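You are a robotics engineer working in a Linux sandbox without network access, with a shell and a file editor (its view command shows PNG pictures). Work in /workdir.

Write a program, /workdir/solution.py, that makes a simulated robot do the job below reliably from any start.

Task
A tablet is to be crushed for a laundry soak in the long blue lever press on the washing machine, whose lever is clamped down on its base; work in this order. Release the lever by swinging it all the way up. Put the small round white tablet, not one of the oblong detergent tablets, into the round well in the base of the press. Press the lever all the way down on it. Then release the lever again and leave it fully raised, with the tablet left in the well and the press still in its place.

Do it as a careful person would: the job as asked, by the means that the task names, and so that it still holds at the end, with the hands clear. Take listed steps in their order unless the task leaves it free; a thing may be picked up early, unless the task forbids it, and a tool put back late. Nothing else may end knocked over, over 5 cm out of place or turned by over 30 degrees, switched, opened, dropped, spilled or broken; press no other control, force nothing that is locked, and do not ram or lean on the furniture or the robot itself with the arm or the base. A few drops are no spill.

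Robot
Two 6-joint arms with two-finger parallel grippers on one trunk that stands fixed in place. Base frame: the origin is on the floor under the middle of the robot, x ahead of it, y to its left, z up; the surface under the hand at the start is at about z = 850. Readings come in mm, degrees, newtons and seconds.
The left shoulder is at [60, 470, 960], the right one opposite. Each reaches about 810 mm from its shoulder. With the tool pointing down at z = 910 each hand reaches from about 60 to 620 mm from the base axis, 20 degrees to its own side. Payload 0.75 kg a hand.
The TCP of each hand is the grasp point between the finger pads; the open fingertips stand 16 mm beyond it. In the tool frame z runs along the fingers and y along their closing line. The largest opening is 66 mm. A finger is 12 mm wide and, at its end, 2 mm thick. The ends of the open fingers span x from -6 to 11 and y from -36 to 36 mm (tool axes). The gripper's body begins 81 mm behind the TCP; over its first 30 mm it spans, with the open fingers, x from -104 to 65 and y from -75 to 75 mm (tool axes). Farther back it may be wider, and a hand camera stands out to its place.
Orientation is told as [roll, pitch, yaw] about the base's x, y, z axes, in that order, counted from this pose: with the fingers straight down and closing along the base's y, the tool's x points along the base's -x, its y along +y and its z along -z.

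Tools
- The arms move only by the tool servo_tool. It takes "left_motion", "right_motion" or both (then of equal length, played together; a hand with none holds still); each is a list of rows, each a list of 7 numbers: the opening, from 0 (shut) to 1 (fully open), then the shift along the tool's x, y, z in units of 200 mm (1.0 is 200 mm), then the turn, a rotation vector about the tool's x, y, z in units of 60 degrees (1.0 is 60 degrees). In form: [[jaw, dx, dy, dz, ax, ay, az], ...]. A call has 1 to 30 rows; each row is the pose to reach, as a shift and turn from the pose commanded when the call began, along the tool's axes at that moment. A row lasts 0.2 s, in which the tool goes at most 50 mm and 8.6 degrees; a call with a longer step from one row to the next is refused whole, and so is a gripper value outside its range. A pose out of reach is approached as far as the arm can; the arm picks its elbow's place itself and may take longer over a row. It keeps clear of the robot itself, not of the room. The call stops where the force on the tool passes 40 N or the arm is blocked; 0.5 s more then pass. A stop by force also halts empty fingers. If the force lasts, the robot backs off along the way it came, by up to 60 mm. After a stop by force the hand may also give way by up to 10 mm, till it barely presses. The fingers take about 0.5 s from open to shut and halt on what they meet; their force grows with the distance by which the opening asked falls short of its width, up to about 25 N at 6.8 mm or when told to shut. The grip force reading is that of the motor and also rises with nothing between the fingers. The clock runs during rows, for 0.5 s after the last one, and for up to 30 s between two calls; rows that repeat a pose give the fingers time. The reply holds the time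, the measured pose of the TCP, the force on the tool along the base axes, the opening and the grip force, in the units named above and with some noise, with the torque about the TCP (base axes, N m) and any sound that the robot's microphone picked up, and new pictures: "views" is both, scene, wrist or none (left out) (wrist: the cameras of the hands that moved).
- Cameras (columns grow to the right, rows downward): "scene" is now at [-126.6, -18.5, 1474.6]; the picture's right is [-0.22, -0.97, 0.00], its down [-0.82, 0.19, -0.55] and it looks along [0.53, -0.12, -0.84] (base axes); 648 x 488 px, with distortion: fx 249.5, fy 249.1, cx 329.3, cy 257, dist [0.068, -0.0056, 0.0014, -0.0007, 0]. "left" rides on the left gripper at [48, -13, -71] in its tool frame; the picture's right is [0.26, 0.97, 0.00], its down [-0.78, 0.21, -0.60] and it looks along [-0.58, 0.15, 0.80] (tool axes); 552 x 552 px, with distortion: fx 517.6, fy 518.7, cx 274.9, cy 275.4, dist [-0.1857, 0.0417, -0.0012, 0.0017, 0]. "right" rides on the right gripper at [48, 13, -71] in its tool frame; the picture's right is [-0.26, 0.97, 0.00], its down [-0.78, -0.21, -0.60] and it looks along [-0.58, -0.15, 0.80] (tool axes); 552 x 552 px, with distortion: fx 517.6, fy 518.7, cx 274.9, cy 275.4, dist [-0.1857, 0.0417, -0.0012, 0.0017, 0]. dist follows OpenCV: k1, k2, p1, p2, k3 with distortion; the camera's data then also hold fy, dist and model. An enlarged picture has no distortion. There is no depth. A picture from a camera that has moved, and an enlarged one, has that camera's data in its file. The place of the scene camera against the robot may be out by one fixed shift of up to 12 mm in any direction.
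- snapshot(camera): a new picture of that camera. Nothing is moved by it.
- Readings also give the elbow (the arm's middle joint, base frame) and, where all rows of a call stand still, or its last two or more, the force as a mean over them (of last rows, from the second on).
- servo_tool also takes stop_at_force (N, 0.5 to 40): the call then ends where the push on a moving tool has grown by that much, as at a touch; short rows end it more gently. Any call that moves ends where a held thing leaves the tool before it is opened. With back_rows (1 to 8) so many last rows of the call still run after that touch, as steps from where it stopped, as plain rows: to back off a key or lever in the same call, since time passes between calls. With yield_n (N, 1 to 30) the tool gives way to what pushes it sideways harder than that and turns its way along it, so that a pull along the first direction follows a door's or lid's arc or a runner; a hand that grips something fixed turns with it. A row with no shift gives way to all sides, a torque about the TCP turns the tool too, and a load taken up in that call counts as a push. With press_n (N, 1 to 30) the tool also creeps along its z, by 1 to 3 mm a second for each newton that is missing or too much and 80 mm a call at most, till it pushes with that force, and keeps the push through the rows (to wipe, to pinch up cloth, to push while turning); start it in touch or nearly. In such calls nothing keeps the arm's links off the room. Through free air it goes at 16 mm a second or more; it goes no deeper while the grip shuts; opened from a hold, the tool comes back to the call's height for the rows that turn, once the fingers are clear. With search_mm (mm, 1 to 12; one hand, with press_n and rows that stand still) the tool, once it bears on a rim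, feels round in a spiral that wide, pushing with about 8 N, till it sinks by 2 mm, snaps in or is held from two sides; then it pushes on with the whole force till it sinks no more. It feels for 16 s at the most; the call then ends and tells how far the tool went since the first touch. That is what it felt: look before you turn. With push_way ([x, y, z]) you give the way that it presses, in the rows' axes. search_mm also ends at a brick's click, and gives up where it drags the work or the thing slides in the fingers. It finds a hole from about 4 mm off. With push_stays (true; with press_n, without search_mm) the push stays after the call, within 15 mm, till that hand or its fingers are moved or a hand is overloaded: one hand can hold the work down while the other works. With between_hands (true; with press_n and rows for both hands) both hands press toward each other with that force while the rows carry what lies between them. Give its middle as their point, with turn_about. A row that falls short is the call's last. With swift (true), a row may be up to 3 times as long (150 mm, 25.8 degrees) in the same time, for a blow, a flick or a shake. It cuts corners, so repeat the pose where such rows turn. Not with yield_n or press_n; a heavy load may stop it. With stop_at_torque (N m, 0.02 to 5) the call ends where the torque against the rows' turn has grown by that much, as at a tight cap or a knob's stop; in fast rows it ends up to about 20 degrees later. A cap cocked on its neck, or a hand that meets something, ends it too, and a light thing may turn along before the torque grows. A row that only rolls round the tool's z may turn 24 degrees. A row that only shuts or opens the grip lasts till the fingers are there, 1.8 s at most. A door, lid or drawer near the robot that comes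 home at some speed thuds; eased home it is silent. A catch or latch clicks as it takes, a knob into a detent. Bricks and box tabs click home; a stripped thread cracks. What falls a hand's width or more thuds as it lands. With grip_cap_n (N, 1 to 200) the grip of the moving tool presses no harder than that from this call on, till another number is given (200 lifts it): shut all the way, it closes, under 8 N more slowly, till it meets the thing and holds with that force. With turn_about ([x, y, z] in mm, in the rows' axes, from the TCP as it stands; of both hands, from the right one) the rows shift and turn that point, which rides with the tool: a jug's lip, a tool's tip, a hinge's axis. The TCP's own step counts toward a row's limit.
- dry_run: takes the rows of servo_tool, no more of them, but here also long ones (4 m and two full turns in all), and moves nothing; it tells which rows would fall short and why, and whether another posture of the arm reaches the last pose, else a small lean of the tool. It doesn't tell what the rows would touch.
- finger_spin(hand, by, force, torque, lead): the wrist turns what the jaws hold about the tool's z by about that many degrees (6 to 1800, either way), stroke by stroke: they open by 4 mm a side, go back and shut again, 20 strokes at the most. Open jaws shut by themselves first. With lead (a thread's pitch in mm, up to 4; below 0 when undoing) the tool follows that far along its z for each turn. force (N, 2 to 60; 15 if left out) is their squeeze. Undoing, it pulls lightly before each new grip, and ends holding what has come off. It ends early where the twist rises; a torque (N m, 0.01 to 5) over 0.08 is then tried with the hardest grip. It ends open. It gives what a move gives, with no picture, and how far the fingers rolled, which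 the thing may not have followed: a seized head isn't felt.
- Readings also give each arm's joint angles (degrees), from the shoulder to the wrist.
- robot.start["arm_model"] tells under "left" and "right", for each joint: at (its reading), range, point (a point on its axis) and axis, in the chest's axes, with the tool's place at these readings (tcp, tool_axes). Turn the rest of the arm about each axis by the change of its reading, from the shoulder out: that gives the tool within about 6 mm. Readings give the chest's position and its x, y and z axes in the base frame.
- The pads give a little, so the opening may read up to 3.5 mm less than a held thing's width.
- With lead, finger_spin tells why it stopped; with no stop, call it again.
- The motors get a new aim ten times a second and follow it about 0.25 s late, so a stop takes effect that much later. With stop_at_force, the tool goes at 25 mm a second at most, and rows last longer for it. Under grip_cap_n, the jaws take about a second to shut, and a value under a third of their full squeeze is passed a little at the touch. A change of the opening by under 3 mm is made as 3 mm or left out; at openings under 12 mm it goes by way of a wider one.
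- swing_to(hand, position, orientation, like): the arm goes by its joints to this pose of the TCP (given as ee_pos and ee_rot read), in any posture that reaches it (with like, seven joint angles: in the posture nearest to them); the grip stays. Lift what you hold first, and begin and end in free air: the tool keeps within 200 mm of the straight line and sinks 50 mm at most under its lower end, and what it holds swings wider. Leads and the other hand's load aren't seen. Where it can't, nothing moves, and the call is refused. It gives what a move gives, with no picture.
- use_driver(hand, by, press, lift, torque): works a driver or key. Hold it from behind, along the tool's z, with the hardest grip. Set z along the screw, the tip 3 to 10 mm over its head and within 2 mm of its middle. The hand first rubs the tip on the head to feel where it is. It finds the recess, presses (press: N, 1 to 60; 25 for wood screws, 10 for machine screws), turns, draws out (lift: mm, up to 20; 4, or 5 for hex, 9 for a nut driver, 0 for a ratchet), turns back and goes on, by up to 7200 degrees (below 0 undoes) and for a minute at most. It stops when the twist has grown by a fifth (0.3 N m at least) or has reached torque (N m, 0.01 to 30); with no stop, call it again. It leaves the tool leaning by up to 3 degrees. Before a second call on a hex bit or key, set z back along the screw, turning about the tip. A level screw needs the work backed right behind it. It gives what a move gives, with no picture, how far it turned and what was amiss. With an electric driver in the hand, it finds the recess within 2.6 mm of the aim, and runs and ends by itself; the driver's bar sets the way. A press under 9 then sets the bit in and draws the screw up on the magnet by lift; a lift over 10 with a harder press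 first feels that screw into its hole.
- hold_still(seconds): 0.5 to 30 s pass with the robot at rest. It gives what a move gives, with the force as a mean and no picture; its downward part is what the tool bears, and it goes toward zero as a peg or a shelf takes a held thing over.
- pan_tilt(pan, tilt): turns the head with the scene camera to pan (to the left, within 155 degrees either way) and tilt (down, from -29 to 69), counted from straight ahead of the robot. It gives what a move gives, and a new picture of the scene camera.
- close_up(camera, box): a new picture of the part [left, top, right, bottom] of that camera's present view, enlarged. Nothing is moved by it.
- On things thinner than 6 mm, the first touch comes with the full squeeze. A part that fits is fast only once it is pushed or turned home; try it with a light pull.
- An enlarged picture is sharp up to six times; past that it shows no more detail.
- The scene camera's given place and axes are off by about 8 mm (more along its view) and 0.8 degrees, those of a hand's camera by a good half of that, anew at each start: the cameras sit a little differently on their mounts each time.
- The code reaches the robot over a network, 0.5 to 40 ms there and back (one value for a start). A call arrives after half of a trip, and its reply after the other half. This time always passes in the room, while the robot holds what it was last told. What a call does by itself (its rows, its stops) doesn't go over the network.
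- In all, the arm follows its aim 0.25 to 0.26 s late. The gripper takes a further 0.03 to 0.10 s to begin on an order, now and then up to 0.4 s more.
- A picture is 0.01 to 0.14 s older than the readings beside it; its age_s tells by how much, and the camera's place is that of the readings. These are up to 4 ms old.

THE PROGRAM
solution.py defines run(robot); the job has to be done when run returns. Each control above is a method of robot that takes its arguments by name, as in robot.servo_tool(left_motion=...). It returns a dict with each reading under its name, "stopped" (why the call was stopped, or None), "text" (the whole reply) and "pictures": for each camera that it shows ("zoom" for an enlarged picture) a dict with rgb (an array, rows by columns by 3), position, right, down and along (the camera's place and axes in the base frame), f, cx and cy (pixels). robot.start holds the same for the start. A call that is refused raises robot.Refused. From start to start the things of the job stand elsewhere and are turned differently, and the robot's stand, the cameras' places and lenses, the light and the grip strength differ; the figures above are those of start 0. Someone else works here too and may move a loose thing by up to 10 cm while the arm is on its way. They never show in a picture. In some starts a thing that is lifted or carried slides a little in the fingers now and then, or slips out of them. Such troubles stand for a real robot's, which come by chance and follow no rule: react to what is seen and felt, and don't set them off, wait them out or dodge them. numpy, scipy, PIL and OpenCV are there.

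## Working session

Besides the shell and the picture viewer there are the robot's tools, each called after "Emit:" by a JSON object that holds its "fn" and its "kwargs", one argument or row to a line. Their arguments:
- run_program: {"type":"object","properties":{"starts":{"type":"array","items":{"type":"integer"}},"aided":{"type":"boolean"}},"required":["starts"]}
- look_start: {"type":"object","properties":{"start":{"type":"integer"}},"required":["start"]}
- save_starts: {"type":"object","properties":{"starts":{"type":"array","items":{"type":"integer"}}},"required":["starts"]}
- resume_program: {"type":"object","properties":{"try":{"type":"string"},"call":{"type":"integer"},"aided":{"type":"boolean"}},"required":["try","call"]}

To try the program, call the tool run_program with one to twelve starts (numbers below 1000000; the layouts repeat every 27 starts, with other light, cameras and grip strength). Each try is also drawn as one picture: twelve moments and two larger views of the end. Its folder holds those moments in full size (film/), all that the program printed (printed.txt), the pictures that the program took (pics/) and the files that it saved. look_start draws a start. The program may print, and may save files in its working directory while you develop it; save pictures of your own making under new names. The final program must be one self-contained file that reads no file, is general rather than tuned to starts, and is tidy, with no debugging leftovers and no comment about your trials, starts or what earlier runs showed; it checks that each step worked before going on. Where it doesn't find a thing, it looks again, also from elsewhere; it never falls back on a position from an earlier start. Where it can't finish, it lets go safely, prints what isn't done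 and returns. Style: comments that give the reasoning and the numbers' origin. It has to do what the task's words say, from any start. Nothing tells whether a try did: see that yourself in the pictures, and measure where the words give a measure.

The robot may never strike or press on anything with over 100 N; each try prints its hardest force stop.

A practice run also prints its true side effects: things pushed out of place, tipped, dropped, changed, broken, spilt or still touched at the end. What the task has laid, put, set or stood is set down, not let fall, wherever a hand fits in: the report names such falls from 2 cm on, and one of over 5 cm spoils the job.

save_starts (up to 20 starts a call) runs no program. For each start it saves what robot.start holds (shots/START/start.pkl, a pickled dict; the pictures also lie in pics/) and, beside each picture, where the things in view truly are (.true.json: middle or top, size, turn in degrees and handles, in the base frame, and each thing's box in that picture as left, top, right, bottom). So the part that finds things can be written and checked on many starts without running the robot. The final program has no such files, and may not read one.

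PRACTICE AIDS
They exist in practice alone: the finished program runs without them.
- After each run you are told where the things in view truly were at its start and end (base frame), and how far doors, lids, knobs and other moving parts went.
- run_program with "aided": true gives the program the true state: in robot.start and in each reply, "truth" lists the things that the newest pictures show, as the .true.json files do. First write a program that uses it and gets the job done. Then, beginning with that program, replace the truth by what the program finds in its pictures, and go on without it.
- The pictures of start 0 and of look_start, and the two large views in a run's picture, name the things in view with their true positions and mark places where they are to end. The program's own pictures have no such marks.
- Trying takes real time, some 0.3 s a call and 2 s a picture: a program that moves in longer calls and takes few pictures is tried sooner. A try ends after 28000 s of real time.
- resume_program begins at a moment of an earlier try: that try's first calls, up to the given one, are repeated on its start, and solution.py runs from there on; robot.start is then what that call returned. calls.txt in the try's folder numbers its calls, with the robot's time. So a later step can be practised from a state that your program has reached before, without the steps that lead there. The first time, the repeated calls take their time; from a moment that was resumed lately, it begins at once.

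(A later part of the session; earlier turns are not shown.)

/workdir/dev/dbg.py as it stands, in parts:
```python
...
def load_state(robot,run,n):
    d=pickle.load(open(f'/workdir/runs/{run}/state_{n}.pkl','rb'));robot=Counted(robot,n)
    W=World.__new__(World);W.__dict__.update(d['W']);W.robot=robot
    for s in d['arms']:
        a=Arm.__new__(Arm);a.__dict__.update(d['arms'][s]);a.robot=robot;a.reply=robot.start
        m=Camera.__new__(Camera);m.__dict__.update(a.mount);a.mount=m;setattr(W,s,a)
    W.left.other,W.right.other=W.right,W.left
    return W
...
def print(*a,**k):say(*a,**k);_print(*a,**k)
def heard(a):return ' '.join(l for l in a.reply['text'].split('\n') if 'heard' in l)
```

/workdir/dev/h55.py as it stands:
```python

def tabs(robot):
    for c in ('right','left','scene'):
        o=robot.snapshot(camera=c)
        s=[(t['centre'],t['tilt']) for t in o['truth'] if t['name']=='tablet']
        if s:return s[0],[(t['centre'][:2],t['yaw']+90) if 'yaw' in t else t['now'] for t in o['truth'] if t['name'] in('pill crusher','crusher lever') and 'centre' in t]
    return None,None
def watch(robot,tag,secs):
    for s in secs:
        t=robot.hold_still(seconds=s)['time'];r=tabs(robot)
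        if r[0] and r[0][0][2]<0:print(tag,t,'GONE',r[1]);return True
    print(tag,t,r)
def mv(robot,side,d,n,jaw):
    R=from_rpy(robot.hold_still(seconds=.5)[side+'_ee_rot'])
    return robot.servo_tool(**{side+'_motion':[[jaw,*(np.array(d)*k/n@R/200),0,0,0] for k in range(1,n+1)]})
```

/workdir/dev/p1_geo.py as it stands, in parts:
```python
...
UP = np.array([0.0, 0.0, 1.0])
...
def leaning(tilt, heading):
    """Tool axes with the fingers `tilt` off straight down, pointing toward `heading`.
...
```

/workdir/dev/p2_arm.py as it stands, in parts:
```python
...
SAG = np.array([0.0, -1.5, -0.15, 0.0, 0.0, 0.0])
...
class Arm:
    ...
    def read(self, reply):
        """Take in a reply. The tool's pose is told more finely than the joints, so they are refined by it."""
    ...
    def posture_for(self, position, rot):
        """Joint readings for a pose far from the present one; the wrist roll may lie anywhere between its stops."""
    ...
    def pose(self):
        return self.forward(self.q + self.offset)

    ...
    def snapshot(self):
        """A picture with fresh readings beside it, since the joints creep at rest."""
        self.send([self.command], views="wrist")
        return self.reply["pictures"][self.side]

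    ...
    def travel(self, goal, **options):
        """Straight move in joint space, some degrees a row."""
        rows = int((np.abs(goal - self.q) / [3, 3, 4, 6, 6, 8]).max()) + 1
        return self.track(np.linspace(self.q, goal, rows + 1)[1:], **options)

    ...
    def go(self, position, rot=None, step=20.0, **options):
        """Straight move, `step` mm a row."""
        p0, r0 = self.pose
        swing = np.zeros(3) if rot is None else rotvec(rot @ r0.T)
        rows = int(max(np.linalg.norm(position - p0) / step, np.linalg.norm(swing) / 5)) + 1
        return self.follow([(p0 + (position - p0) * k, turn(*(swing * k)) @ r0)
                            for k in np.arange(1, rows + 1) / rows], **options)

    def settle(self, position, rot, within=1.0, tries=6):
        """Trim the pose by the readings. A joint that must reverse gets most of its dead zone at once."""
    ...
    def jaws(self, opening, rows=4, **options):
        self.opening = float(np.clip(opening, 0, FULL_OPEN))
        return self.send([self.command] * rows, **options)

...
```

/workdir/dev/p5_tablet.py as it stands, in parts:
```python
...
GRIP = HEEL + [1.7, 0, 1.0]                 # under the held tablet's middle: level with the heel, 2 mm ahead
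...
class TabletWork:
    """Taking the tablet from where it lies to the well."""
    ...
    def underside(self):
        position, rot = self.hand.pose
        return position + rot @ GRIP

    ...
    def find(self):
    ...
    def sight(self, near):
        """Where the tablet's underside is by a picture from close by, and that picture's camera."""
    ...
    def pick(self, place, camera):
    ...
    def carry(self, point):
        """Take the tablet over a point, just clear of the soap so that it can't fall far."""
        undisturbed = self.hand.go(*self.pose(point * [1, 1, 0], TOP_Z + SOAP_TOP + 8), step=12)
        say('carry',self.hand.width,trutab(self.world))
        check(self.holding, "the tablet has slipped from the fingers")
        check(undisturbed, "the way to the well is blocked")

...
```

View /workdir/runs/106_start33/z.png

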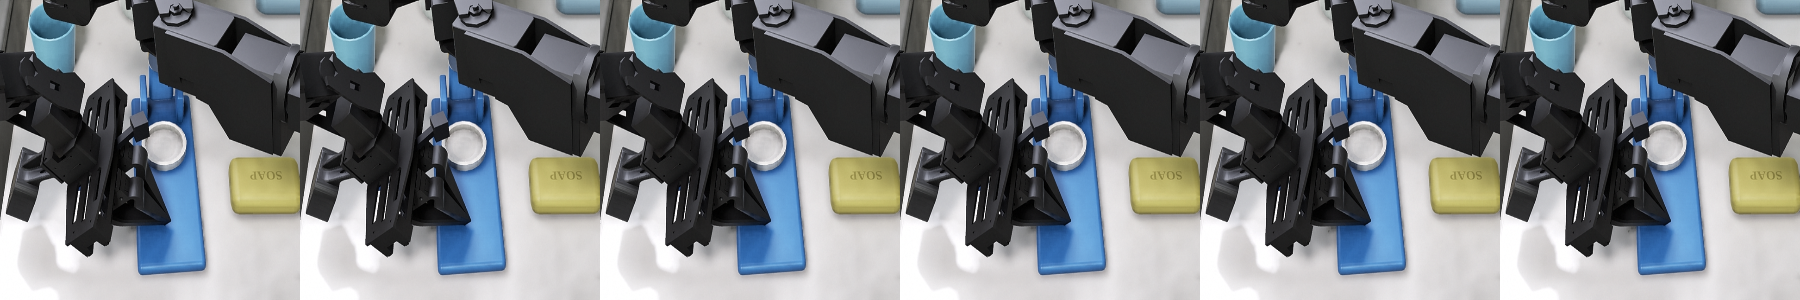

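```bash
cd /workdir/dev; cat > e61.py <<'E'

def run(robot):
    W=load_state(robot,'093_start33',141);L=W.left
    L.read(robot.start);L.command=L.q+SAG;L.opening=0
    ims=[]
    def z(tag):
        o=robot.close_up(camera='scene',box=[305,245,350,290]);im=cv2.resize(o['pictures']['zoom']['rgb'],(240,240))
        cv2.putText(im,tag,(5,20),0,.6,(255,0,0),2);ims.append(im)
        print(tag,[t['centre'] for t in o['truth'] if t['name']=='tablet'],L.pose[0])
    z('start');robot.hold_still(seconds=10);z('10 s')
    for i in range(3):
        L.go(L.pose[0]+6*UP);z(f'up {i}');robot.hold_still(seconds=3);z('3 s')
    Image.fromarray(np.hstack(ims)).save('z.png')
E
./mk.sh p1_geo.py p2_arm.py p3_press.py p4_lever.py p5_tablet.py p6_main.py dbg.py h55.py e61.py
```

```text
(no output)
```

Emit:
{"fn": "resume_program", "kwargs": {
  "try": "093_start33",
  "call": 209,
  "aided": true
}}

```text
start 33: the program ran to its end; ended at 303 s after 15 calls; force stops 0; side effects: none; picture: runs/107_start33/film.png
truly, at the start (base frame, mm): crusher lever middle [437.0, -8.0, 885.0], turned to 0.0 degrees (shut -100.0, open 0.0); tablet middle [430.0, -128.0, 879.0], turned 90.0 degrees; pill crusher top [470.0, -8.0, 863.0], turned -90.0 degrees; gall soap bar middle [430.0, -128.0, 863.0], turned 90.0 degrees; button middle [450.0, 92.0, 852.0], turned 90.0 degrees; pill crusher middle [440.0, -8.0, 872.0], turned -90.0 degrees; washing machine program dial middle [299.0, -115.0, 776.0], turned to -0.0 degrees (shut 0.0, open 315.0); washing machine soap drawer middle [390.0, 66.0, 770.0], slid to 0.0 (shut 0.0, open 200.0); washing machine power button middle [307.0, -270.0, 760.0], slid to -0.0 (shut 0.0, open 2.0); sponge middle [500.0, -330.0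, 866.0]; dosing cup middle [600.0, 132.0, 880.0], turned 90.0 degrees; tumble dryer start button middle [287.0, 255.0, 760.0], slid to -0.0 (shut 0.0, open 2.0); bottle cap middle [700.0, 12.0, 1063.0], turned -90.0 degrees
truly, at the end (base frame, mm): crusher lever middle [496.0, -8.0, 964.0], turned to -71.6 degrees (shut -100.0, open 0.0); pill crusher middle [443.0, -10.0, 872.0], turned -88.0 degrees; button middle [450.0, 92.0, 852.0], turned 90.0 degrees; washing machine soap drawer middle [390.0, 66.0, 770.0], slid to 0.0 (shut 0.0, open 200.0); washing machine program dial middle [299.0, -115.0, 776.0], turned to -0.0 degrees (shut 0.0, open 315.0); dosing cup middle [600.0, 132.0, 880.0], turned 90.0 degrees; bottle cap middle [700.0, 12.0, 1063.0], turned -90.0 degrees; laundry liquid bottle middle [700.0, 12.0, 959.0], turned -90.0 degrees; cleaning cloth middle [468.0, 352.0, 853.0], its own corners [[579.0, 238.0, 854.0], [584.0, 455.0, 853.0], [364.0, 462.0, 854.0], [359.0, 244.0, 853.0]], 100% lying open; sponge middle [500.0, -330.0, 866.0]; washer tap middle [833.0, -50.0, 1020.0], turned to 90.0 degrees (shut 0.0, open 90.0); tablet tub middle [720.0, -208.0, 872.0], turned 90.0 degrees; detergent tablet middle [741.0, -178.0, 861.0], turned 96.0 degrees; detergent tablet middle [741.0, -238.0, 861.0], turned 90.0 degrees; spray bottle trigger middle [807.0, -271.0, 1075.0], turned to -0.0 degrees (shut 0.0, open 20.0)
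truly, parts that move: crusher lever turns from -100 (shut) to 0 (open) degrees: 0 at the start, -71.7 to 0 on the way, -71.6 at the end; washing machine program dial turns from 0 (shut) to 315 (open) degrees: -0 at the start, -0 to -0 on the way, -0 at the end; washing machine soap drawer slides from 0 (shut) to 200 (open) mm: 0 at the start, 0 to 0 on the way, 0 at the end; washing machine power button slides from 0 (shut) to 2 (open) mm: -0 at the start, -0 to -0 on the way, -0 at the end; tumble dryer start button slides from 0 (shut) to 2 (open) mm: -0 at the start, -0 to -0 on the way, -0 at the end; washer tap turns from 0 (shut) to 90 (open) degrees: 90 at the start, 90 to 90 on the way, 90 at the end; spray bottle trigger turns from 0 (shut) to 20 (open) degrees: -0 at the start, -0 to -0 on the way, -0 at the end
start [[466.0, -8.0, 869.0]] [400.3  16.9 878.4]
10 s [[-24700.0, 40750.0, -99997.0]] [400.3  16.9 878.4]
up 0 [[-24700.0, 40750.0, -99997.0]] [398.6  18.2 885.6]
3 s [[-24700.0, 40750.0, -99997.0]] [398.6  18.2 885.6]
up 1 [[-24700.0, 40750.0, -99997.0]] [398.5  18.9 893.5]
3 s [[-24700.0, 40750.0, -99997.0]] [398.5  18.9 893.5]
up 2 [[-24700.0, 40750.0, -99997.0]] [397.4  19.8 901. ]
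3 s [[-24700.0, 40750.0, -99997.0]] [397.4  19.8 901. ]
```

View /workdir/runs/107_start33/z.png

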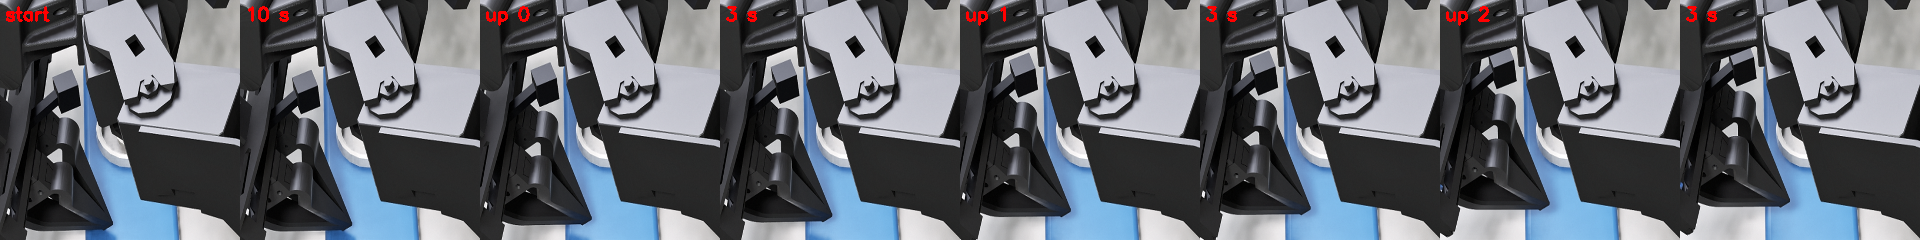

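```bash
cd /workdir/dev; ls ../runs/092_start24/state*; cat > e62.py <<'E'

def run(robot):
    W=load_state(robot,'092_start24',N);T=TabletWork(W);R=W.right
    place,cam=T.sight(T.find());T.pick(place,cam);T.carry(T.underside())
    R.go(R.pose[0]+[0,0,230])
    rot=leaning(62,50);cup=np.array([543,140,925.])
    R.travel(R.posture_for(cup+[0,0,150]-rot@GRIP,rot)) if 0 else None
    R.go(np.array([380,60,1100.]),rot);R.go(cup+[-60,0,80]-rot@GRIP,rot);R.go(cup-rot@GRIP,rot,step=10);R.settle(cup-rot@GRIP,rot)
    print(tabs(robot),R.width)
    R.jaws(30);print(heard(R))
    R.go(cup+[-40,0,90]-rot@GRIP,leaning(30,50));R.jaws(66)
    for i in range(3):
        if watch(robot,'cup',[1,5,20]):break
    Image.fromarray(R.snapshot()['rgb']).save('z.png')
E
echo "N=$(ls ../runs/092_start24/state* | sed 's/.*_\([0-9]*\).pkl/\1/' | sort -n | sed -n 2p)" >> e62.py; tail -1 e62.py
./mk.sh p1_geo.py p2_arm.py p3_press.py p4_lever.py p5_tablet.py p6_main.py dbg.py h55.py e62.py
```

```text
../runs/092_start24/state_107.pkl
../runs/092_start24/state_14.pkl
../runs/092_start24/state_148.pkl
../runs/092_start24/state_240.pkl
../runs/092_start24/state_68.pkl
N=68
```

```bash
cd /workdir/dev; ls; cat mk.sh; wc -l p*.py dbg.py; cat e62.py
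```

```text
V.pkl
V3.pkl
an10.py
an11.py
an12.py
an13.py
an14.py
an15.py
an16.py
an17.py
an18.py
an19.py
an20.py
an21.py
an22.py
an23.py
an24.py
an25.py
an26.py
an27.py
an28.py
an3.py
an31.py
an32.py
an33.py
an34.py
an4.py
an5.py
an6.py
an7.py
an8.py
an9.py
base.py
cal1.py
cal2.py
cal3.py
coll.py
dbg.py
e1.py
e10.py
e11.py
e12.py
e13.py
e13f.py
e14.py
e15.py
e16.py
e17.py
e18.py
e19.py
e2.py
e20.py
e21.py
e22.py
e23.py
e24.py
e25.py
e26.py
e27.py
e28.py
e29.py
e3.py
e30.py
e31.py
e32.py
e33.py
e34.py
e35.py
e36.py
e37.py
e38.py
e39.py
e4.py
e40.py
e41.py
e42.py
e43.py
e44.py
e45.py
e46.py
e47.py
e48.py
e49.py
e5.py
e50.py
e51.py
e52.py
e53.py
e54.py
e55.py
e56.py
e57.py
e58.py
e59.py
e6.py
e60.py
e61.py
e62.py
e7.py
e8.py
e9.py
ed.py
fake.py
fing.py
fing2.py
h55.py
kin.py
mk.sh
off.py
p1_geo.py
p2_arm.py
p3_press.py
p3_v1.py
p4_hook.py
p4_lever.py
p4_old.py
p4_old2.py
p4_old3.py
p4_pinch.py
p4_spanner.py
p4_v1.py
p4_v2.py
p5_tablet.py
p5_v1.py
p5_v2.py
p5_v3.py
p6_main.py
p6_v1.py
p6_v2.py
reach.py
setup12.py
t_app.py
t_draw.py
t_look.py
t_plan.py
t_reach.py
t_rough.py
t_rough2.py
t_tab.py
t_tab2.py
vis0.py
#!/bin/bash
cd /workdir/dev; cat "$@" > ../solution.py
   122 p1_geo.py
   295 p2_arm.py
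   354 p3_press.py
   318 p3_v1.py
   187 p4_hook.py
   280 p4_lever.py
    83 p4_old.py
   251 p4_old2.py
   268 p4_old3.py
   278 p4_pinch.py
   245 p4_spanner.py
   190 p4_v1.py
   261 p4_v2.py
   244 p5_tablet.py
   130 p5_v1.py
   196 p5_v2.py
   246 p5_v3.py
    75 p6_main.py
    47 p6_v1.py
    70 p6_v2.py
    66 dbg.py
  4206 total

def run(robot):
    W=load_state(robot,'092_start24',N);T=TabletWork(W);R=W.right
    place,cam=T.sight(T.find());T.pick(place,cam);T.carry(T.underside())
    R.go(R.pose[0]+[0,0,230])
    rot=leaning(62,50);cup=np.array([543,140,925.])
    R.travel(R.posture_for(cup+[0,0,150]-rot@GRIP,rot)) if 0 else None
    R.go(np.array([380,60,1100.]),rot);R.go(cup+[-60,0,80]-rot@GRIP,rot);R.go(cup-rot@GRIP,rot,step=10);R.settle(cup-rot@GRIP,rot)
    print(tabs(robot),R.width)
    R.jaws(30);print(heard(R))
    R.go(cup+[-40,0,90]-rot@GRIP,leaning(30,50));R.jaws(66)
    for i in range(3):
        if watch(robot,'cup',[1,5,20]):break
    Image.fromarray(R.snapshot()['rgb']).save('z.png')
N=68
```

```bash
cd /workdir/dev; cat p4_lever.py
```

```text
# ------------------------------------------------------------------ the lever
# The press weighs 4 N and stands loose on a slippery top, and its hinge takes
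# 2 to 4 N m. So the left hand pins the base while one open finger of the right
# hand takes the lever's end round.

BASE_TOP = 11.0
RESTING = 10.0                              # newtons with which the base is pinned between strokes
TABLE_SHARE = 4.0                           # newtons of a level push that the machine's top takes
# Where the base is pinned (x, y, tilt, heading): beside the lever, far from the end that the press would
# tip over. That is the hinge's end when the lever is lifted, and the front when it is pulled from upright.
AT_FRONT, AT_HINGE = (-45, 21, 43, -97), (50, 28, 43, -70)
# Pushed level, the press would turn about a pin beside the lever; once that is out of the way, the pin goes in line.
IN_LINE = (-55, 2, 43, -97)
LEVER_LENGTH, LEVER_MIDDLE, LEVER_HALF = 190.0, 1.0, 5.2    # its mid-plane lies 1 mm over the hinge
END_RADIUS = 177.0                          # where the fingertip meets it
WAYPOINTS = (38, 72)                        # the wrist alone takes the fingertip through about 35 degrees
FRICTION_RANGE = (1500, 4300)               # N mm; more would take the hold past the robot's 40 N
GIVE = 0.47                                 # degrees by which the lever trails its aim for each newton missing
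FROM_FRONT = np.array([[0, 0, 1.0], [-1, 0, 0], [0, -1, 0]])    # level, one finger over the other, camera to the right
# The fingertip that works: the lower one pushes from the front, the far one pulls from the side.
WORKING_TIP = {1: np.array([2.7, FULL_OPEN / 2, 16]), -1: HEEL + [0, FULL_OPEN / 2, 0]}


class Hold:
    """The left hand pins the base for the length of a `with` block.

    Its jaws close level, so that it bears on the edge of its pads: they have
    three times the friction of a finger's back.
    """

    def __init__(self, world, spot):
        self.world, self.hand, self.spot = world, world.left, spot
        self.pinned = None                  # the joints as the fingertip bears on the base
        self.way_out = []

    def __enter__(self):
        try:
            self.pin()
            self.recentre()
        except Slip:
            self.let_go()
            raise
        return self

    def __exit__(self, failure, *_):
        try:
            if failure is None:
                self.recentre()
                self.world.left_astray = self.world.astray
        finally:
            self.let_go()

    def pose(self, back=0.0, up=0.0):
        x, y, tilt, heading = self.spot
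        rot = self.world.frame()[1] @ leaning(tilt, heading)
        return self.world.place([x, y, BASE_TOP + up]) - rot @ (HEEL + [0, 0, back]), rot

    def fingertip(self):
        position, rot = self.hand.pose
        return position + rot @ HEEL

    def pressing(self, newtons, against=np.zeros(3)):
        """The command with which the hand stays put, presses down this hard, and meets a push on the press."""
        level = against * [1, 1, 0]
        back = -unit(level) * np.clip(np.linalg.norm(level) - TABLE_SHARE, 0, 0.65 * newtons)
        down, back = (self.hand.strain(self.pinned, force, HEEL) for force in (-newtons * UP, back))
        # The elbow is stiff enough unaided, and its share would bring the force reading near the limit.
        return self.pinned + SAG + down + back * [1, 1, 0, 1, 1, 1]

    def rest(self, newtons=RESTING):
        self.pinned = self.hand.q
        self.hand.send([self.pressing(newtons)] * 2)

    def pin(self):
        world, hand = self.world, self.hand
        position, rot = self.pose(back=80)
        self.way_out = [position, position + [0, 80, 60]]
        hand.opening = FULL_OPEN            # shut, the fingers fill the picture
        check(hand.travel(hand.posture_for(self.way_out[-1], rot)), "the way to the base is blocked")
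        for back in (80, 42):
            check(hand.go(*self.pose(back)), "the way to the base is blocked")
            world.look(hand)
        hand.jaws(0, rows=2)
        world.left_astray, self.pinned = None, hand.q
        self.bear_down()

    def step_to(self, spot):
        self.rest(0)
        check(self.hand.go(self.hand.pose[0] + 7 * UP), "the way to the base is blocked")
        self.spot = spot
        self.bear_down()

    def bear_down(self):
        hand = self.hand
        check(hand.go(*self.pose(back=8), step=10), "the way to the base is blocked")
        hand.settle(*self.pose(back=8), within=1.2)
        check(hand.go(*self.pose(up=-2), step=4), "the base was met too early")
        self.rest()
        self.rest()
        say('pin',self.world.local(self.fingertip()))
        # The looks leave the height of a stretched arm up to 6 mm out, mostly too low.
        check(-9 < self.fingertip()[2] - TOP_Z - BASE_TOP < 7, "the fingertip isn't on the base")

    def recentre(self):
        """The base creeps under the fingertip in a stroke. Slide it back to its place, if it is 5 mm off."""
        world, hand = self.world, self.hand
        way = np.r_[-world.astray, 0]
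        if np.linalg.norm(way) < 5:
            return
        tip = self.fingertip()
        goal = hand.joints_for(hand.pose[0] + way, hand.pose[1])[0]
        lag = SAG + np.clip(4 * (goal - hand.q), -DRAG, DRAG)
        force = -RESTING * UP + 2.5 * unit(way)
        commands = np.linspace(hand.q, goal, 3 + int(np.linalg.norm(way) / 5))[1:] + lag + hand.strain(goal, force, HEEL)
        undisturbed = hand.send([*commands, commands[-1]])
        self.rest()
        world.state[:2] += (self.fingertip() - tip)[:2]
        world.loosen(3, 2)
        say('drag',way[:2],(self.fingertip() - tip),tru(world))
        check(undisturbed, "the press wouldn't slide")

    def let_go(self):
        hand = self.hand
        with suppress(Slip):
            if self.pinned is not None:
                self.rest(0)
                position, rot = hand.pose
                hand.go(position - 15 * rot[:, 2])
            for position in self.way_out:
                hand.go(position)


class LeverWork:
    """The right hand works the lever, upward (way 1) or downward (way -1), for the length of a `with` block."""

    def __init__(self, hold, way):
        self.hold, self.way = hold, way
        self.world, self.hand, self.tip = hold.world, hold.world.right, WORKING_TIP[way]
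        self.aimed, self.lag = None, None   # where a stroke has the joints, and their friction

    def __enter__(self):
        """Bring the hand along its fingers toward the lever, looking at the press on the way."""
        world, hand = self.world, self.hand
        # From the front, the camera sees enough of the press only from where the lowered lever is taken.
        low = 0.0 if self.way > 0 and world.angle > 15 else None
        check(hand.travel(hand.posture_for(*self.stance(100, low))), "the way to the lever is blocked")
        world.look(hand, angle_spread=3)
        try:
            check(hand.go(*self.stance(40, low)), "the way to the lever is blocked")
            world.look(hand, angle_spread=2)
            if low is not None:
                check(hand.go(*self.stance(100, low)) and hand.go(*self.stance(100)), "the way to the lever is blocked")
            check(hand.go(*self.stance(25)), "the way to the lever is blocked")
        except Slip:
            self.leave()
            raise
        return self

    def __exit__(self, failure, *_):
        if failure:
            self.hand.send([self.hand.q + SAG] * 2)         # unloaded first
        self.leave()
        if not failure:
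            self.world.side_look()

    def leave(self):
        """Draw the fingers away from the lever: upward when they lie on it, else back along themselves."""
        position, rot = self.hand.pose
        with suppress(Slip):
            if self.way < 0 and self.world.angle < 20:
                self.hand.go(position + 40 * UP)
            else:
                self.hand.go(position - 35 * rot[:, 2])
                self.hand.go(position - 80 * rot[:, 2] + 30 * UP)

    def contact(self, angle, rot, gap=0.0):
        """Where the fingertip is with the lever at this angle; off its face, if the lever's end rests on the finger."""
        if self.way > 0:
            slope = np.degrees(np.arcsin(-rot[2, 2]))
            gap += (LEVER_LENGTH - END_RADIUS) * np.tan(np.radians(max(slope - angle, 0)))
        # A little to the left of the middle, since the base is held on its left.
        return self.world.place(HINGE + turn(y=angle) @ [-END_RADIUS, 5, LEVER_MIDDLE - self.way * (LEVER_HALF + gap)])

    def stance(self, back=0.0, angle=None):
        """The hand's pose before a stroke, or so far back from it."""
        angle = self.world.angle if angle is None else angle
        if self.way > 0:
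            # Low down, a flatter hand would meet the robot's own table; high up, a steeper one is out of reach.
            dip = np.interp(angle, [0, 40, 72], [np.interp(self.world.state[0], [385, 430], [34, 28]), 25, 10])
            # The last stroke swings the hand 35 degrees to the left, so it starts as far right as the arm's length allows.
            right = np.interp(np.linalg.norm((self.world.place(HINGE) - self.hand.shoulder)[:2]), [650, 700], [12, 0])
            heading = np.interp(angle, [50, 66, 90], [0, -right, 10 - right])
            rot, gap = turn(z=heading) @ turn(y=dip) @ FROM_FRONT, 4 + angle / 25
        else:
            rot, gap = leaning(np.interp(angle, [0, 38, 100], [40, 76, 92]), np.interp(angle, [38, 72, 100], [110, 90, 85])), 8
        return self.contact(angle, rot, gap) - rot @ (self.tip + [0, 0, back]) + 0.4 * max(back - 25, 0) * UP, rot

    def push(self, angle):
        """The force that moves the lever at this angle. Leaning on the hinge keeps a pulled press from tipping."""
        inward = np.interp(angle, [0, 30], [0.25, 0] if self.way > 0 else [0, 0.5])
        return self.world.frame()[1] @ turn(y=angle) @ [inward, 0, self.way] * self.world.friction / END_RADIUS

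    def felt_angle(self):
        """The lever's angle by the fingertip that bears on it."""
        position, rot = self.hand.pose
        x, _, z = self.world.local(position + rot @ self.tip) - HINGE
        return np.degrees(np.arctan2(z, -x) - np.arcsin((LEVER_MIDDLE - self.way * LEVER_HALF) / np.hypot(x, z)))

    def drive(self, angles, loads):
        """One call: the fingertip goes through these angles with these shares of the push, and the hold to match.

        False if the robot stopped it for the force; the base is then pinned less hard from there on.
        """
        world, hand, hold = self.world, self.hand, self.hold
        level = world.frame()[1][:, 1] if self.way > 0 else UP
        commands, holds, tip = [], [], hold.fingertip()
        for angle, load in zip(angles, loads):
            rot = hand.forward(self.aimed + hand.offset)[1]
            ahead = hand.pivot(self.aimed, self.tip, self.contact(angle, rot, gap=4 * (load == 0)), level)
            self.lag = np.clip(self.lag + 10 * (ahead - self.aimed), -DRAG, DRAG) * [1, 0, 0, 1, 1, 1]
            self.aimed, push = ahead, load * self.push(angle)
            commands.append(ahead + SAG + self.lag + hand.strain(ahead, push, self.tip))
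            holds.append(hold.pressing(min(RESTING + 2 * np.linalg.norm(push), world.pinning), push))
        undisturbed = play({hand: commands, hold.hand: holds})
        moved = hold.fingertip() - tip
        world.state[:2] += moved[:2]        # the press goes with the fingertip
        if loads[-1] == 1:
            world.angle = np.clip(self.felt_angle(), 0, LEVER_TRAVEL)
            say(f'>{angles[-1]:.1f} felt {self.felt_angle():.2f} f{world.friction:.0f} H{moved} F{np.linalg.norm(hand.force):.0f},{np.linalg.norm(hold.hand.force):.0f}',tru(world),heard(hand))
        check(np.linalg.norm(moved) < 15 and abs(moved[2]) < 6, "the hold on the base gave way")
        if not undisturbed:
            world.pinning = max(world.pinning - 2, 22)
            hold.rest()
        return undisturbed

    def stroke(self, aim):
        """Set the fingertip to the lever, take up the force and move it to `aim`."""
        world, hand = self.world, self.hand
        check(hand.go(*self.stance(), step=10), "the fingers met the lever")
        hand.settle(*self.stance(), within=1.5, tries=3)
        self.hold.pinned, self.aimed, self.lag = self.hold.hand.q, hand.q, hand.command - hand.q - SAG
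        angles = np.linspace(world.angle, aim, int(abs(aim - world.angle) / 4.5) + 2)
        world.loosen(5, 2)
        return self.drive([world.angle, world.angle, *angles], [0.2, 0.6, *np.ones(len(angles))])

    def ease_off(self):
        self.drive([self.world.angle] * 2, [0.4, 0])

    def swing(self, goal):
        """Stroke by stroke to `goal`. By how much a free stroke falls short tells the hinge's friction."""
        world, way = self.world, self.way
        for _ in range(7):
            aim = next((w for w in WAYPOINTS[::way] if way * world.angle + 10 < way * w < way * goal), goal)
            if way > 0 and world.angle > 60:
                self.hold.step_to(IN_LINE)
            undisturbed = self.stroke(aim)
            shortfall = way * (aim - world.angle)
            if undisturbed and aim < LEVER_TRAVEL:
                world.friction = np.clip(world.friction + 0.7 * shortfall / GIVE * END_RADIUS, *FRICTION_RANGE)
            self.ease_off()
            if undisturbed and aim == goal and shortfall < 10:
                return
        raise Slip("the lever doesn't follow the finger")

    def press_home(self, expected):
        """Go down in small steps until the lever has stopped following the fingertip's aim: it bears on the tablet.

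        1.2 degrees of extra trail are 2.5 N at the lever's end and 10 N on the tablet.
        """
        world = self.world
        aim = min(expected + 10, world.angle - 3)
        check(self.stroke(aim), "the stroke was stopped")
        free_trail = world.angle - aim
        while world.angle - aim < free_trail + 1.2 and aim > -5:
            free_trail = min(free_trail, world.angle - aim)
            aim -= 2.0 if world.angle > expected + 5 else 0.7
            check(self.drive([aim] * 2, [1, 1]), "the stroke was stopped")
        self.ease_off()
```

```bash
cd /workdir/dev; cat p5_tablet.py p6_main.py dbg.py h55.py
```

```text
# ------------------------------------------------------------------ the tablet

TABLET_RADIUS, TABLET_HALF = 9.0, 3.0
OUTLINE_RADIUS = 8.9                        # its rim has 16 facets
SOAP_TOP = 26.0                             # the highest thing near the press that the tablet can lie on
GRIP = HEEL + [1.7, 0, 1.0]                 # under the held tablet's middle: level with the heel, 2 mm ahead
GRIP_FORCE = 10                             # newtons; a tablet splits at about 30
SEAT = WELL - [7, 0, 0]                     # the farther from the hinge it lies, the lower the lever gets
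# Ways to take it: tilt, and heading from the line of the arm. In that line the wrist roll is at its stop, so a
# held tablet stays on one side of it. The first two suit the well; the others, a tablet beside the soap or the base.
APPROACHES = ((30, -18), (30, 20), (30, -40), (15, -40), (35, 45), (15, 45))
PICK_OPEN = 30.0                            # 6 mm to spare on either side of the tablet
IN_WELL = 16.0                              # it has 11 mm of play there, and against the wall it is seen up to 4 mm farther out
SPOKES = np.array([turn(z=around)[:, 0] for around in range(0, 360, 15)])      # directions in which its outline is tested
GRID = 0.5                                  # mm to a pixel of a view from above


def seek_tablet(camera, near, span, heights):
    """The best likeness of the tablet within `span` of a place, lying on one of these heights: score and middle.

    The score is the share of its outline that has an edge, for a white inside: 0.7 or more
    on the soap, 0.45 to 0.7 on the white top or in the well, and up to 0.35 for other things.
    """
    rgb = cv2.GaussianBlur(balanced(camera.picture["rgb"]).astype(np.float32), (0, 0), 0.8)
    steps = np.arange(-span - 14, span + 14.1, GRID)
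    best = 0.0, near
    for height in heights:
        grid = np.stack(np.broadcast_arrays(near[0] + steps[:, None], near[1] + steps, TOP_Z + height + TABLET_HALF), -1)
        pixels = camera.project(grid.reshape(-1, 3)).reshape(*grid.shape[:2], 2).astype(np.float32)
        view = cv2.remap(rgb, pixels, None, cv2.INTER_LINEAR, borderMode=cv2.BORDER_REPLICATE)
        shade = 220 * np.log(view + 20)     # like grey levels in full light, and with as much contrast in shadow
        slope_x, slope_y = (gaussian_filter(shade, (0.8, 0.8, 0), order=order) for order in ((1, 0, 0), (0, 1, 0)))
        sight = grid[len(steps) // 2, len(steps) // 2] - camera.position
        side = 0.6 * TABLET_HALF * sight[:2] / sight[2]     # seen aslant, its bevelled side lengthens it
        score = np.zeros(grid.shape[:2])
        for spoke in SPOKES[:, :2]:
            x, y = spoke
            across = np.linalg.norm(slope_x * x + slope_y * y, axis=2)
            along = np.linalg.norm(slope_y * x - slope_x * y, axis=2)
            edge = np.clip((across - 1.5 * along) / (across + 4), 0, 1)
            offset = (OUTLINE_RADIUS * spoke + side * np.tanh(4 * side @ spoke)) / GRID
            score += shift(edge, -offset, order=1) / len(SPOKES)
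        inside = cv2.blur(view, (21, 21))
        score *= (inside.min(axis=2) > 0.75 * inside.max(axis=2)) & (inside.min(axis=2) > 40)
        peak = np.unravel_index(score.argmax(), score.shape)
        if score[peak] > best[0]:
            best = score[peak], grid[peak]
    return best


def ground(world, camera, points):
    """The height of what a picture from above shows at these points.

    The machine's top is white, the base is blue, and anything else that is coloured is taken for the soap.
    """
    rgb = balanced(camera.picture["rgb"])
    coloured = (np.ptp(rgb, axis=2) > 0.2 * rgb.max(axis=2)) & (rgb.max(axis=2) > 40)
    heights = sample(coloured * np.where(rgb[..., 2] > rgb[..., 0], BASE_TOP, SOAP_TOP), camera.project(points), 0)
    off_well = np.linalg.norm((world.local(points) - WELL)[:, :2], axis=1)
    return np.select([off_well < WELL_RADIUS, off_well < RIM_RADIUS], [WELL[2], RIM_Z], heights)


class TabletWork:
    """Taking the tablet from where it lies to the well."""

    def __init__(self, world):
        self.world, self.hand = world, world.right
        self.approach, self.misses = APPROACHES[0], 0

    def pose(self, point, up=0.0, approach=None):
        """The hand's pose with the tablet's underside, held or to be held, so far over a point."""
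        tilt, heading = approach or self.approach
        x, y, _ = point - self.hand.shoulder
        rot = leaning(tilt, np.degrees(np.arctan2(y, x)) + heading)
        return point + up * UP - rot @ GRIP, rot

    def underside(self):
        position, rot = self.hand.pose
        return position + rot @ GRIP

    def hover(self, point, back):
        """Bring the open hand to look at a point from so far back along its fingers."""
        hand, (position, rot) = self.hand, self.pose(point)
        hand.opening = FULL_OPEN
        check(hand.travel(hand.posture_for(position - (back + 50) * rot[:, 2], rot)), "the way to the tablet is blocked")
        check(hand.go(position - back * rot[:, 2], rot), "the way to the tablet is blocked")

    def withdraw(self):
        position, rot = self.hand.pose
        with suppress(Slip):
            self.hand.go(position - 30 * rot[:, 2], step=8)
            self.hand.go(position - 110 * rot[:, 2])

    def views(self):
        """Cameras and the squares to search with them: from the head, then from the hand all round the soap."""
        world, hand = self.world, self.hand
        hand.park()
        for y in (-130, 130):
            near = world.place([0, y, SOAP_TOP / 2])
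            yield world.scene_camera(world.zoom([near], 54)), near, 130
        for x, y in ((-10, -50), (-50, -150), (50, -150), (-10, -230), (-40, 60)):
            near = world.place([x, y, SOAP_TOP / 2])
            with suppress(Slip):
                self.hover(near, 120)
                yield hand.camera(hand.snapshot()), near, 70

    def find(self):
        best = 0, None
        for camera, near, span in self.views():
            found = seek_tablet(camera, near, span, [SOAP_TOP / 2])
            say('seek',round(found[0],2),self.world.local(found[1]));keep(camera,near,span,[13])
            best = max(best, found, key=lambda f: f[0])
            if best[0] > 0.6:
                break
        check(best[0] > 0.37, "the tablet isn't to be seen")
        return best[1] - TABLET_HALF * UP

    def sight(self, near):
        """Where the tablet's underside is by a picture from close by, and that picture's camera."""
        self.hover(near, 70)
        camera = self.hand.camera(self.hand.snapshot())
        score, middle = seek_tablet(camera, near, 50, (0, SOAP_TOP / 2, SOAP_TOP))
        check(score > 0.4, "the tablet isn't where it was seen")
        height = np.percentile(ground(self.world, camera, middle + 13 * SPOKES), 60)        # of what it lies on
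        say('sight',round(score,2),self.world.local(middle),height,trutab(self.world));keep(camera,near,50,(0,13,26))
        return camera.on_level(camera.project(middle), TOP_Z + height + TABLET_HALF)[0] - TABLET_HALF * UP, camera

    def choose_approach(self, place, camera):
        """The way in which the fingers would sink least into what stands round the tablet; after a miss, the next best."""
        fingers = np.array([[2.7 + x * (5 + back / 5), side * (PICK_OPEN / 2 + y * (2 + back / 4)), 16 - back]
                            for x, y, side, back in product((-1, 0, 1), (0, 1), (-1, 1), range(0, 32, 4))])
        costs = []
        for approach in APPROACHES:
            position, rot = self.pose(place, 4, approach)
            points = position + fingers @ rot.T
            sunk = np.maximum(TOP_Z + ground(self.world, camera, points) - points[:, 2], 0).sum()
            with suppress(Slip):
                self.hand.posture_for(*self.pose(place, 22, approach))
                costs.append((sunk, len(costs), approach))
        say('approach',[(round(c[0]),c[2]) for c in sorted(costs)])
        check(costs, "the tablet is out of reach")
        self.approach = sorted(costs)[self.misses % len(costs)][2]

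    def touch_down(self, point):
        """Lower the hand till it trails its way by 2.5 mm, then take the load off."""
        hand = self.hand
        hand.settle(*self.pose(point, 8), within=0.8)
        for depth in (4, 9, 14, 19):
            check(hand.go(*self.pose(point, -depth), step=4), "the hand met something")
            say('down',depth,self.underside()-point,hand.force)
            if self.underside()[2] > point[2] - depth + 2.5:
                break
        hand.send([hand.q + SAG + hand.strain(hand.q, 3 * UP)] * 2)      # within the joints' friction

    @property
    def holding(self):
        return self.hand.opening == 0 and 13 < self.hand.width < 20

    def pick(self, place, camera):
        hand = self.hand
        self.choose_approach(place, camera)
        if self.approach != APPROACHES[0]:
            place, _ = self.sight(place)
        hand.opening = PICK_OPEN
        check(hand.go(*self.pose(place, 22)), "the way to the tablet is blocked")
        # A last look, in the hand's shadow and so with a lower score, for the last millimetres.
        score, middle = seek_tablet(hand.camera(hand.snapshot()), place, 10, [place[2] - TOP_Z])
        say('close',round(score,2),middle-place)
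        check(score > 0.3, "the tablet isn't where it was seen")
        place = middle - TABLET_HALF * UP
        self.misses += 1
        check(hand.go(*self.pose(place, 8), step=6), "the way to the tablet is blocked")
        self.touch_down(place)
        hand.jaws(0, rows=3, grip_cap_n=GRIP_FORCE)
        say('grip',hand.width,hand.reply['right_gripper_force'],self.underside()-place)
        check(self.holding, "the tablet isn't between the fingers")
        self.misses = 0

    def carry(self, point):
        """Take the tablet over a point, just clear of the soap so that it can't fall far."""
        undisturbed = self.hand.go(*self.pose(point * [1, 1, 0], TOP_Z + SOAP_TOP + 8), step=12)
        say('carry',self.hand.width,trutab(self.world))
        check(self.holding, "the tablet has slipped from the fingers")
        check(undisturbed, "the way to the well is blocked")

    def set_down(self, point):
        hand = self.hand
        self.touch_down(point)
        hand.jaws(23, rows=3)
        hand.go(*self.pose(self.underside(), 18), step=6)
        hand.jaws(FULL_OPEN, rows=2)

    def take_to_well(self):
        """If that fails with the tablet still in the hand, it is laid back where it was."""
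        world = self.world
        origin, approach = self.underside(), self.approach
        try:
            self.carry(origin)
            self.approach = APPROACHES[0 if approach[1] < 0 else 1]
            self.carry(world.place(SEAT))
            world.look(self.hand)
            self.set_down(world.place(SEAT))
        finally:
            if self.holding:
                self.approach = approach
                self.carry(origin)
                self.set_down(origin)

    def seat(self):
        """See that the tablet lies in the well, and where in the frame of the press."""
        world, hand = self.world, self.hand
        world.look(hand)
        camera = hand.camera(hand.reply["pictures"]["right"])
        score, middle = seek_tablet(camera, world.place(WELL), IN_WELL, [WELL[2]])
        say('seat',round(score,2),world.local(middle),trutab(world),tru(world));keep(camera,world.place(WELL),13,[16])
        check(score > 0.42 and self.off_well(middle) < IN_WELL, "the tablet isn't seen in the well")
        return world.local(middle)

    def off_well(self, point):
        return np.linalg.norm((self.world.local(point) - WELL)[:2])

    def inspect(self):
        self.approach = APPROACHES[0]
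        try:
            self.hover(self.world.place(WELL), 30)
            return self.seat()
        finally:
            self.withdraw()

    def load(self):
        """Put the tablet into the well, unless it has fallen in. Returns where it lies there."""
        self.approach = APPROACHES[0]
        near = self.find()
        try:
            place, camera = self.sight(near)
            if self.off_well(place) > IN_WELL:
                self.pick(place, camera)
                self.take_to_well()
            return self.seat()
        finally:
            self.hand.jaws(max(self.hand.opening, 25), rows=2)
            self.withdraw()


# ------------------------------------------------------------------ the job

STEPS = ("release the lever", "put the tablet into the well", "press the lever down on it",
         "release the lever again", "see that the tablet has stayed in the well")
RAM_FACE = 21.0                             # under the hinge, with the lever level
SURE = 1.2                                  # degrees to which the side view tells the lever's angle


def resting_angle(seat):
    """The lever's angle when the ram bears on the tablet: its face meets the tablet's edge nearest the hinge."""
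    x, _, z = HINGE - seat - [TABLET_RADIUS, 0, TABLET_HALF]
    return np.degrees(np.arcsin(RAM_FACE / np.hypot(x, z)) - np.arctan2(z, x))


def lift_lever(hold):
    for _ in range(3):
        with LeverWork(hold, 1) as work:
            work.swing(LEVER_TRAVEL + 5)    # aimed past the stop, so that the lever is pushed against it
        if hold.world.angle > LEVER_TRAVEL + 0.3:           # at its stop, the side view reads 101
            return
        hold.recentre()
    check(hold.world.angle > LEVER_TRAVEL - SURE, "the lever isn't all the way up")


def release(world):
    with Hold(world, AT_FRONT) as hold:
        lift_lever(hold)
    world.left.park()


def press_and_release(world, seat):
    """From 38 degrees down and up again, one hold does; the press is never loose while its ram is on the tablet."""
    if world.done < 3 and world.angle > WAYPOINTS[0] + 10:
        with Hold(world, AT_HINGE) as hold, LeverWork(hold, -1) as work:
            work.swing(WAYPOINTS[0])
        mark(world)
    with Hold(world, AT_FRONT) as hold:
        if world.done < 3:
            with LeverWork(hold, -1) as work:
                work.press_home(resting_angle(seat))
            check(world.angle < resting_angle(seat) + SURE, "the lever isn't down on the tablet")
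            world.done = 3
        lift_lever(hold)
    world.left.park()


def run(robot):
    robot=Counted(robot)
    world = World(robot)
    tablet = TabletWork(world)
    try:
        world.left.calibrate()
        world.right.calibrate()
        world.start_over()
        world.set_home()
        mark(world)
        world.persist(release, world)
        world.done = 1
        mark(world)
        seat = world.persist(tablet.load)
        world.done = 2
        mark(world)
        say('goal',resting_angle(seat))
        world.persist(press_and_release, world, seat)
        world.done = 4
        mark(world)
        world.persist(tablet.inspect)
        print("Done: the tablet has been pressed and lies in the well, and the lever is fully raised.")
    except (Trouble, Slip, robot.Refused) as trouble:       # each step lets go on its way out
        print(f"Stopped, as {trouble}. Not done: {'; '.join(STEPS[world.done:])}.")
    for arm in (world.right, world.left):
        with suppress(Slip):
            arm.park()


import pickle
from PIL import Image
np.set_printoptions(precision=1,suppress=True,linewidth=200)
CNT=[0];NOTES=[];KEPT=[0]
def note(*a):NOTES.append(a)
_upd=World.update
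def _update(self,picture,arm=None,view=None,angle_spread=1.0):
    CNT[0]+=1;NOTES.clear()
    rec=dict(picture=picture,side=arm and arm.side,q=arm and arm.q,width=arm and arm.width,mount=arm and (arm.mount.position,arm.mount.axes),view=view,spread=angle_spread,state=self.state.copy(),cov=self.covariance.copy(),angle=self.angle)
    ok=_upd(self,picture,arm,view,angle_spread)
    q,(cam,ang),edges,fit,z=max(NOTES,key=lambda n:n[0])
    im=cam.picture['rgb'].copy()
    pts=np.vstack([contour(cam.position,press_parts(ang),edges.marks)[0],edges.rim])
    for (u,v),f,e in zip(cam.project(pts),fit,edges.expected):
        if abs(u)<3000 and abs(v)<3000: cv2.circle(im,(round(u),round(v)),2,(0,255,0) if f else (255,0,0) if e else (255,255,0),-1)
    tag=view[0] if view else 'S'
    Image.fromarray(im).save(f'fit_{CNT[0]:02d}_{tag}.jpg',quality=85)
    if q<.65:
        pickle.dump(rec,open(f'look_{CNT[0]:02d}.pkl','wb'))
        say(f'  {CNT[0]}{tag}{"" if ok else " BAD"} q{q:.2f} z{z@z:.0f} a{ang:.1f} {self.state[:3]}')
    return ok
World.update=_update
def tru(W):
    if 'truth' not in W.robot.start:return ''
    T=W.robot.snapshot(camera='scene')['truth']
    return ' '.join(f"L{t['now']}" if 'now' in t else f"P{t['centre'][0]:.0f},{t['centre'][1]:.0f}/{t['yaw']+90:.0f}{'/T'+str(t['tilt']) if t['tilt'] else ''}" for t in T if t['name'] in('pill crusher','crusher lever') and 'centre' in t)
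class Counted:
    def __init__(s,r,n=0): s.__dict__.update(r=r,n=n,start=r.start,Refused=r.Refused)
    def __getattr__(s,k):
        if k.startswith('__'):raise AttributeError(k)
        f=getattr(s.r,k)
        def g(**a):
            out=f(**a);s.n+=1;return out
        return g
def _plain(o):
    d={k:v for k,v in o.__dict__.items() if k not in('robot','left','right','reply','mount','other')}
    if 'mount' in o.__dict__:d['mount']=dict(o.mount.__dict__)
    return d
def mark(W):
    if not isinstance(W.robot,Counted):return
    n=W.robot.n
    pickle.dump(dict(W=_plain(W),arms={a.side:_plain(a) for a in(W.left,W.right)}),open(f'state_{n}.pkl','wb'))
    say(f'[{n}]',end=' ')
def load_state(robot,run,n):
    d=pickle.load(open(f'/workdir/runs/{run}/state_{n}.pkl','rb'));robot=Counted(robot,n)
    W=World.__new__(World);W.__dict__.update(d['W']);W.robot=robot
    for s in d['arms']:
        a=Arm.__new__(Arm);a.__dict__.update(d['arms'][s]);a.robot=robot;a.reply=robot.start
        m=Camera.__new__(Camera);m.__dict__.update(a.mount);a.mount=m;setattr(W,s,a)
    W.left.other,W.right.other=W.right,W.left
    return W
def keep(camera,*a):
    KEPT[0]+=1;pickle.dump((camera.picture,camera.position,camera.axes,a),open(f'tab_{KEPT[0]:02d}.pkl','wb'));Image.fromarray(camera.picture['rgb']).save(f'tab_{KEPT[0]:02d}.jpg',quality=90)
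def trutab(W):
    if 'truth' not in W.robot.start:return ''
    for c in('right','scene'):
        for t in W.robot.snapshot(camera=c)['truth']:
            if t['name']=='tablet':return f"T{t['centre']}/{t['tilt']}"
    return 'T?'
_print=print
def say(*a,**k):
    with open('log.txt','a') as f:_print(*a,file=f,**k)
def print(*a,**k):say(*a,**k);_print(*a,**k)
def heard(a):return ' '.join(l for l in a.reply['text'].split('\n') if 'heard' in l)

def tabs(robot):
    for c in ('right','left','scene'):
        o=robot.snapshot(camera=c)
        s=[(t['centre'],t['tilt']) for t in o['truth'] if t['name']=='tablet']
        if s:return s[0],[(t['centre'][:2],t['yaw']+90) if 'yaw' in t else t['now'] for t in o['truth'] if t['name'] in('pill crusher','crusher lever') and 'centre' in t]
    return None,None
def watch(robot,tag,secs):
    for s in secs:
        t=robot.hold_still(seconds=s)['time'];r=tabs(robot)
        if r[0] and r[0][0][2]<0:print(tag,t,'GONE',r[1]);return True
    print(tag,t,r)
def mv(robot,side,d,n,jaw):
    R=from_rpy(robot.hold_still(seconds=.5)[side+'_ee_rot'])
    return robot.servo_tool(**{side+'_motion':[[jaw,*(np.array(d)*k/n@R/200),0,0,0] for k in range(1,n+1)]})
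```

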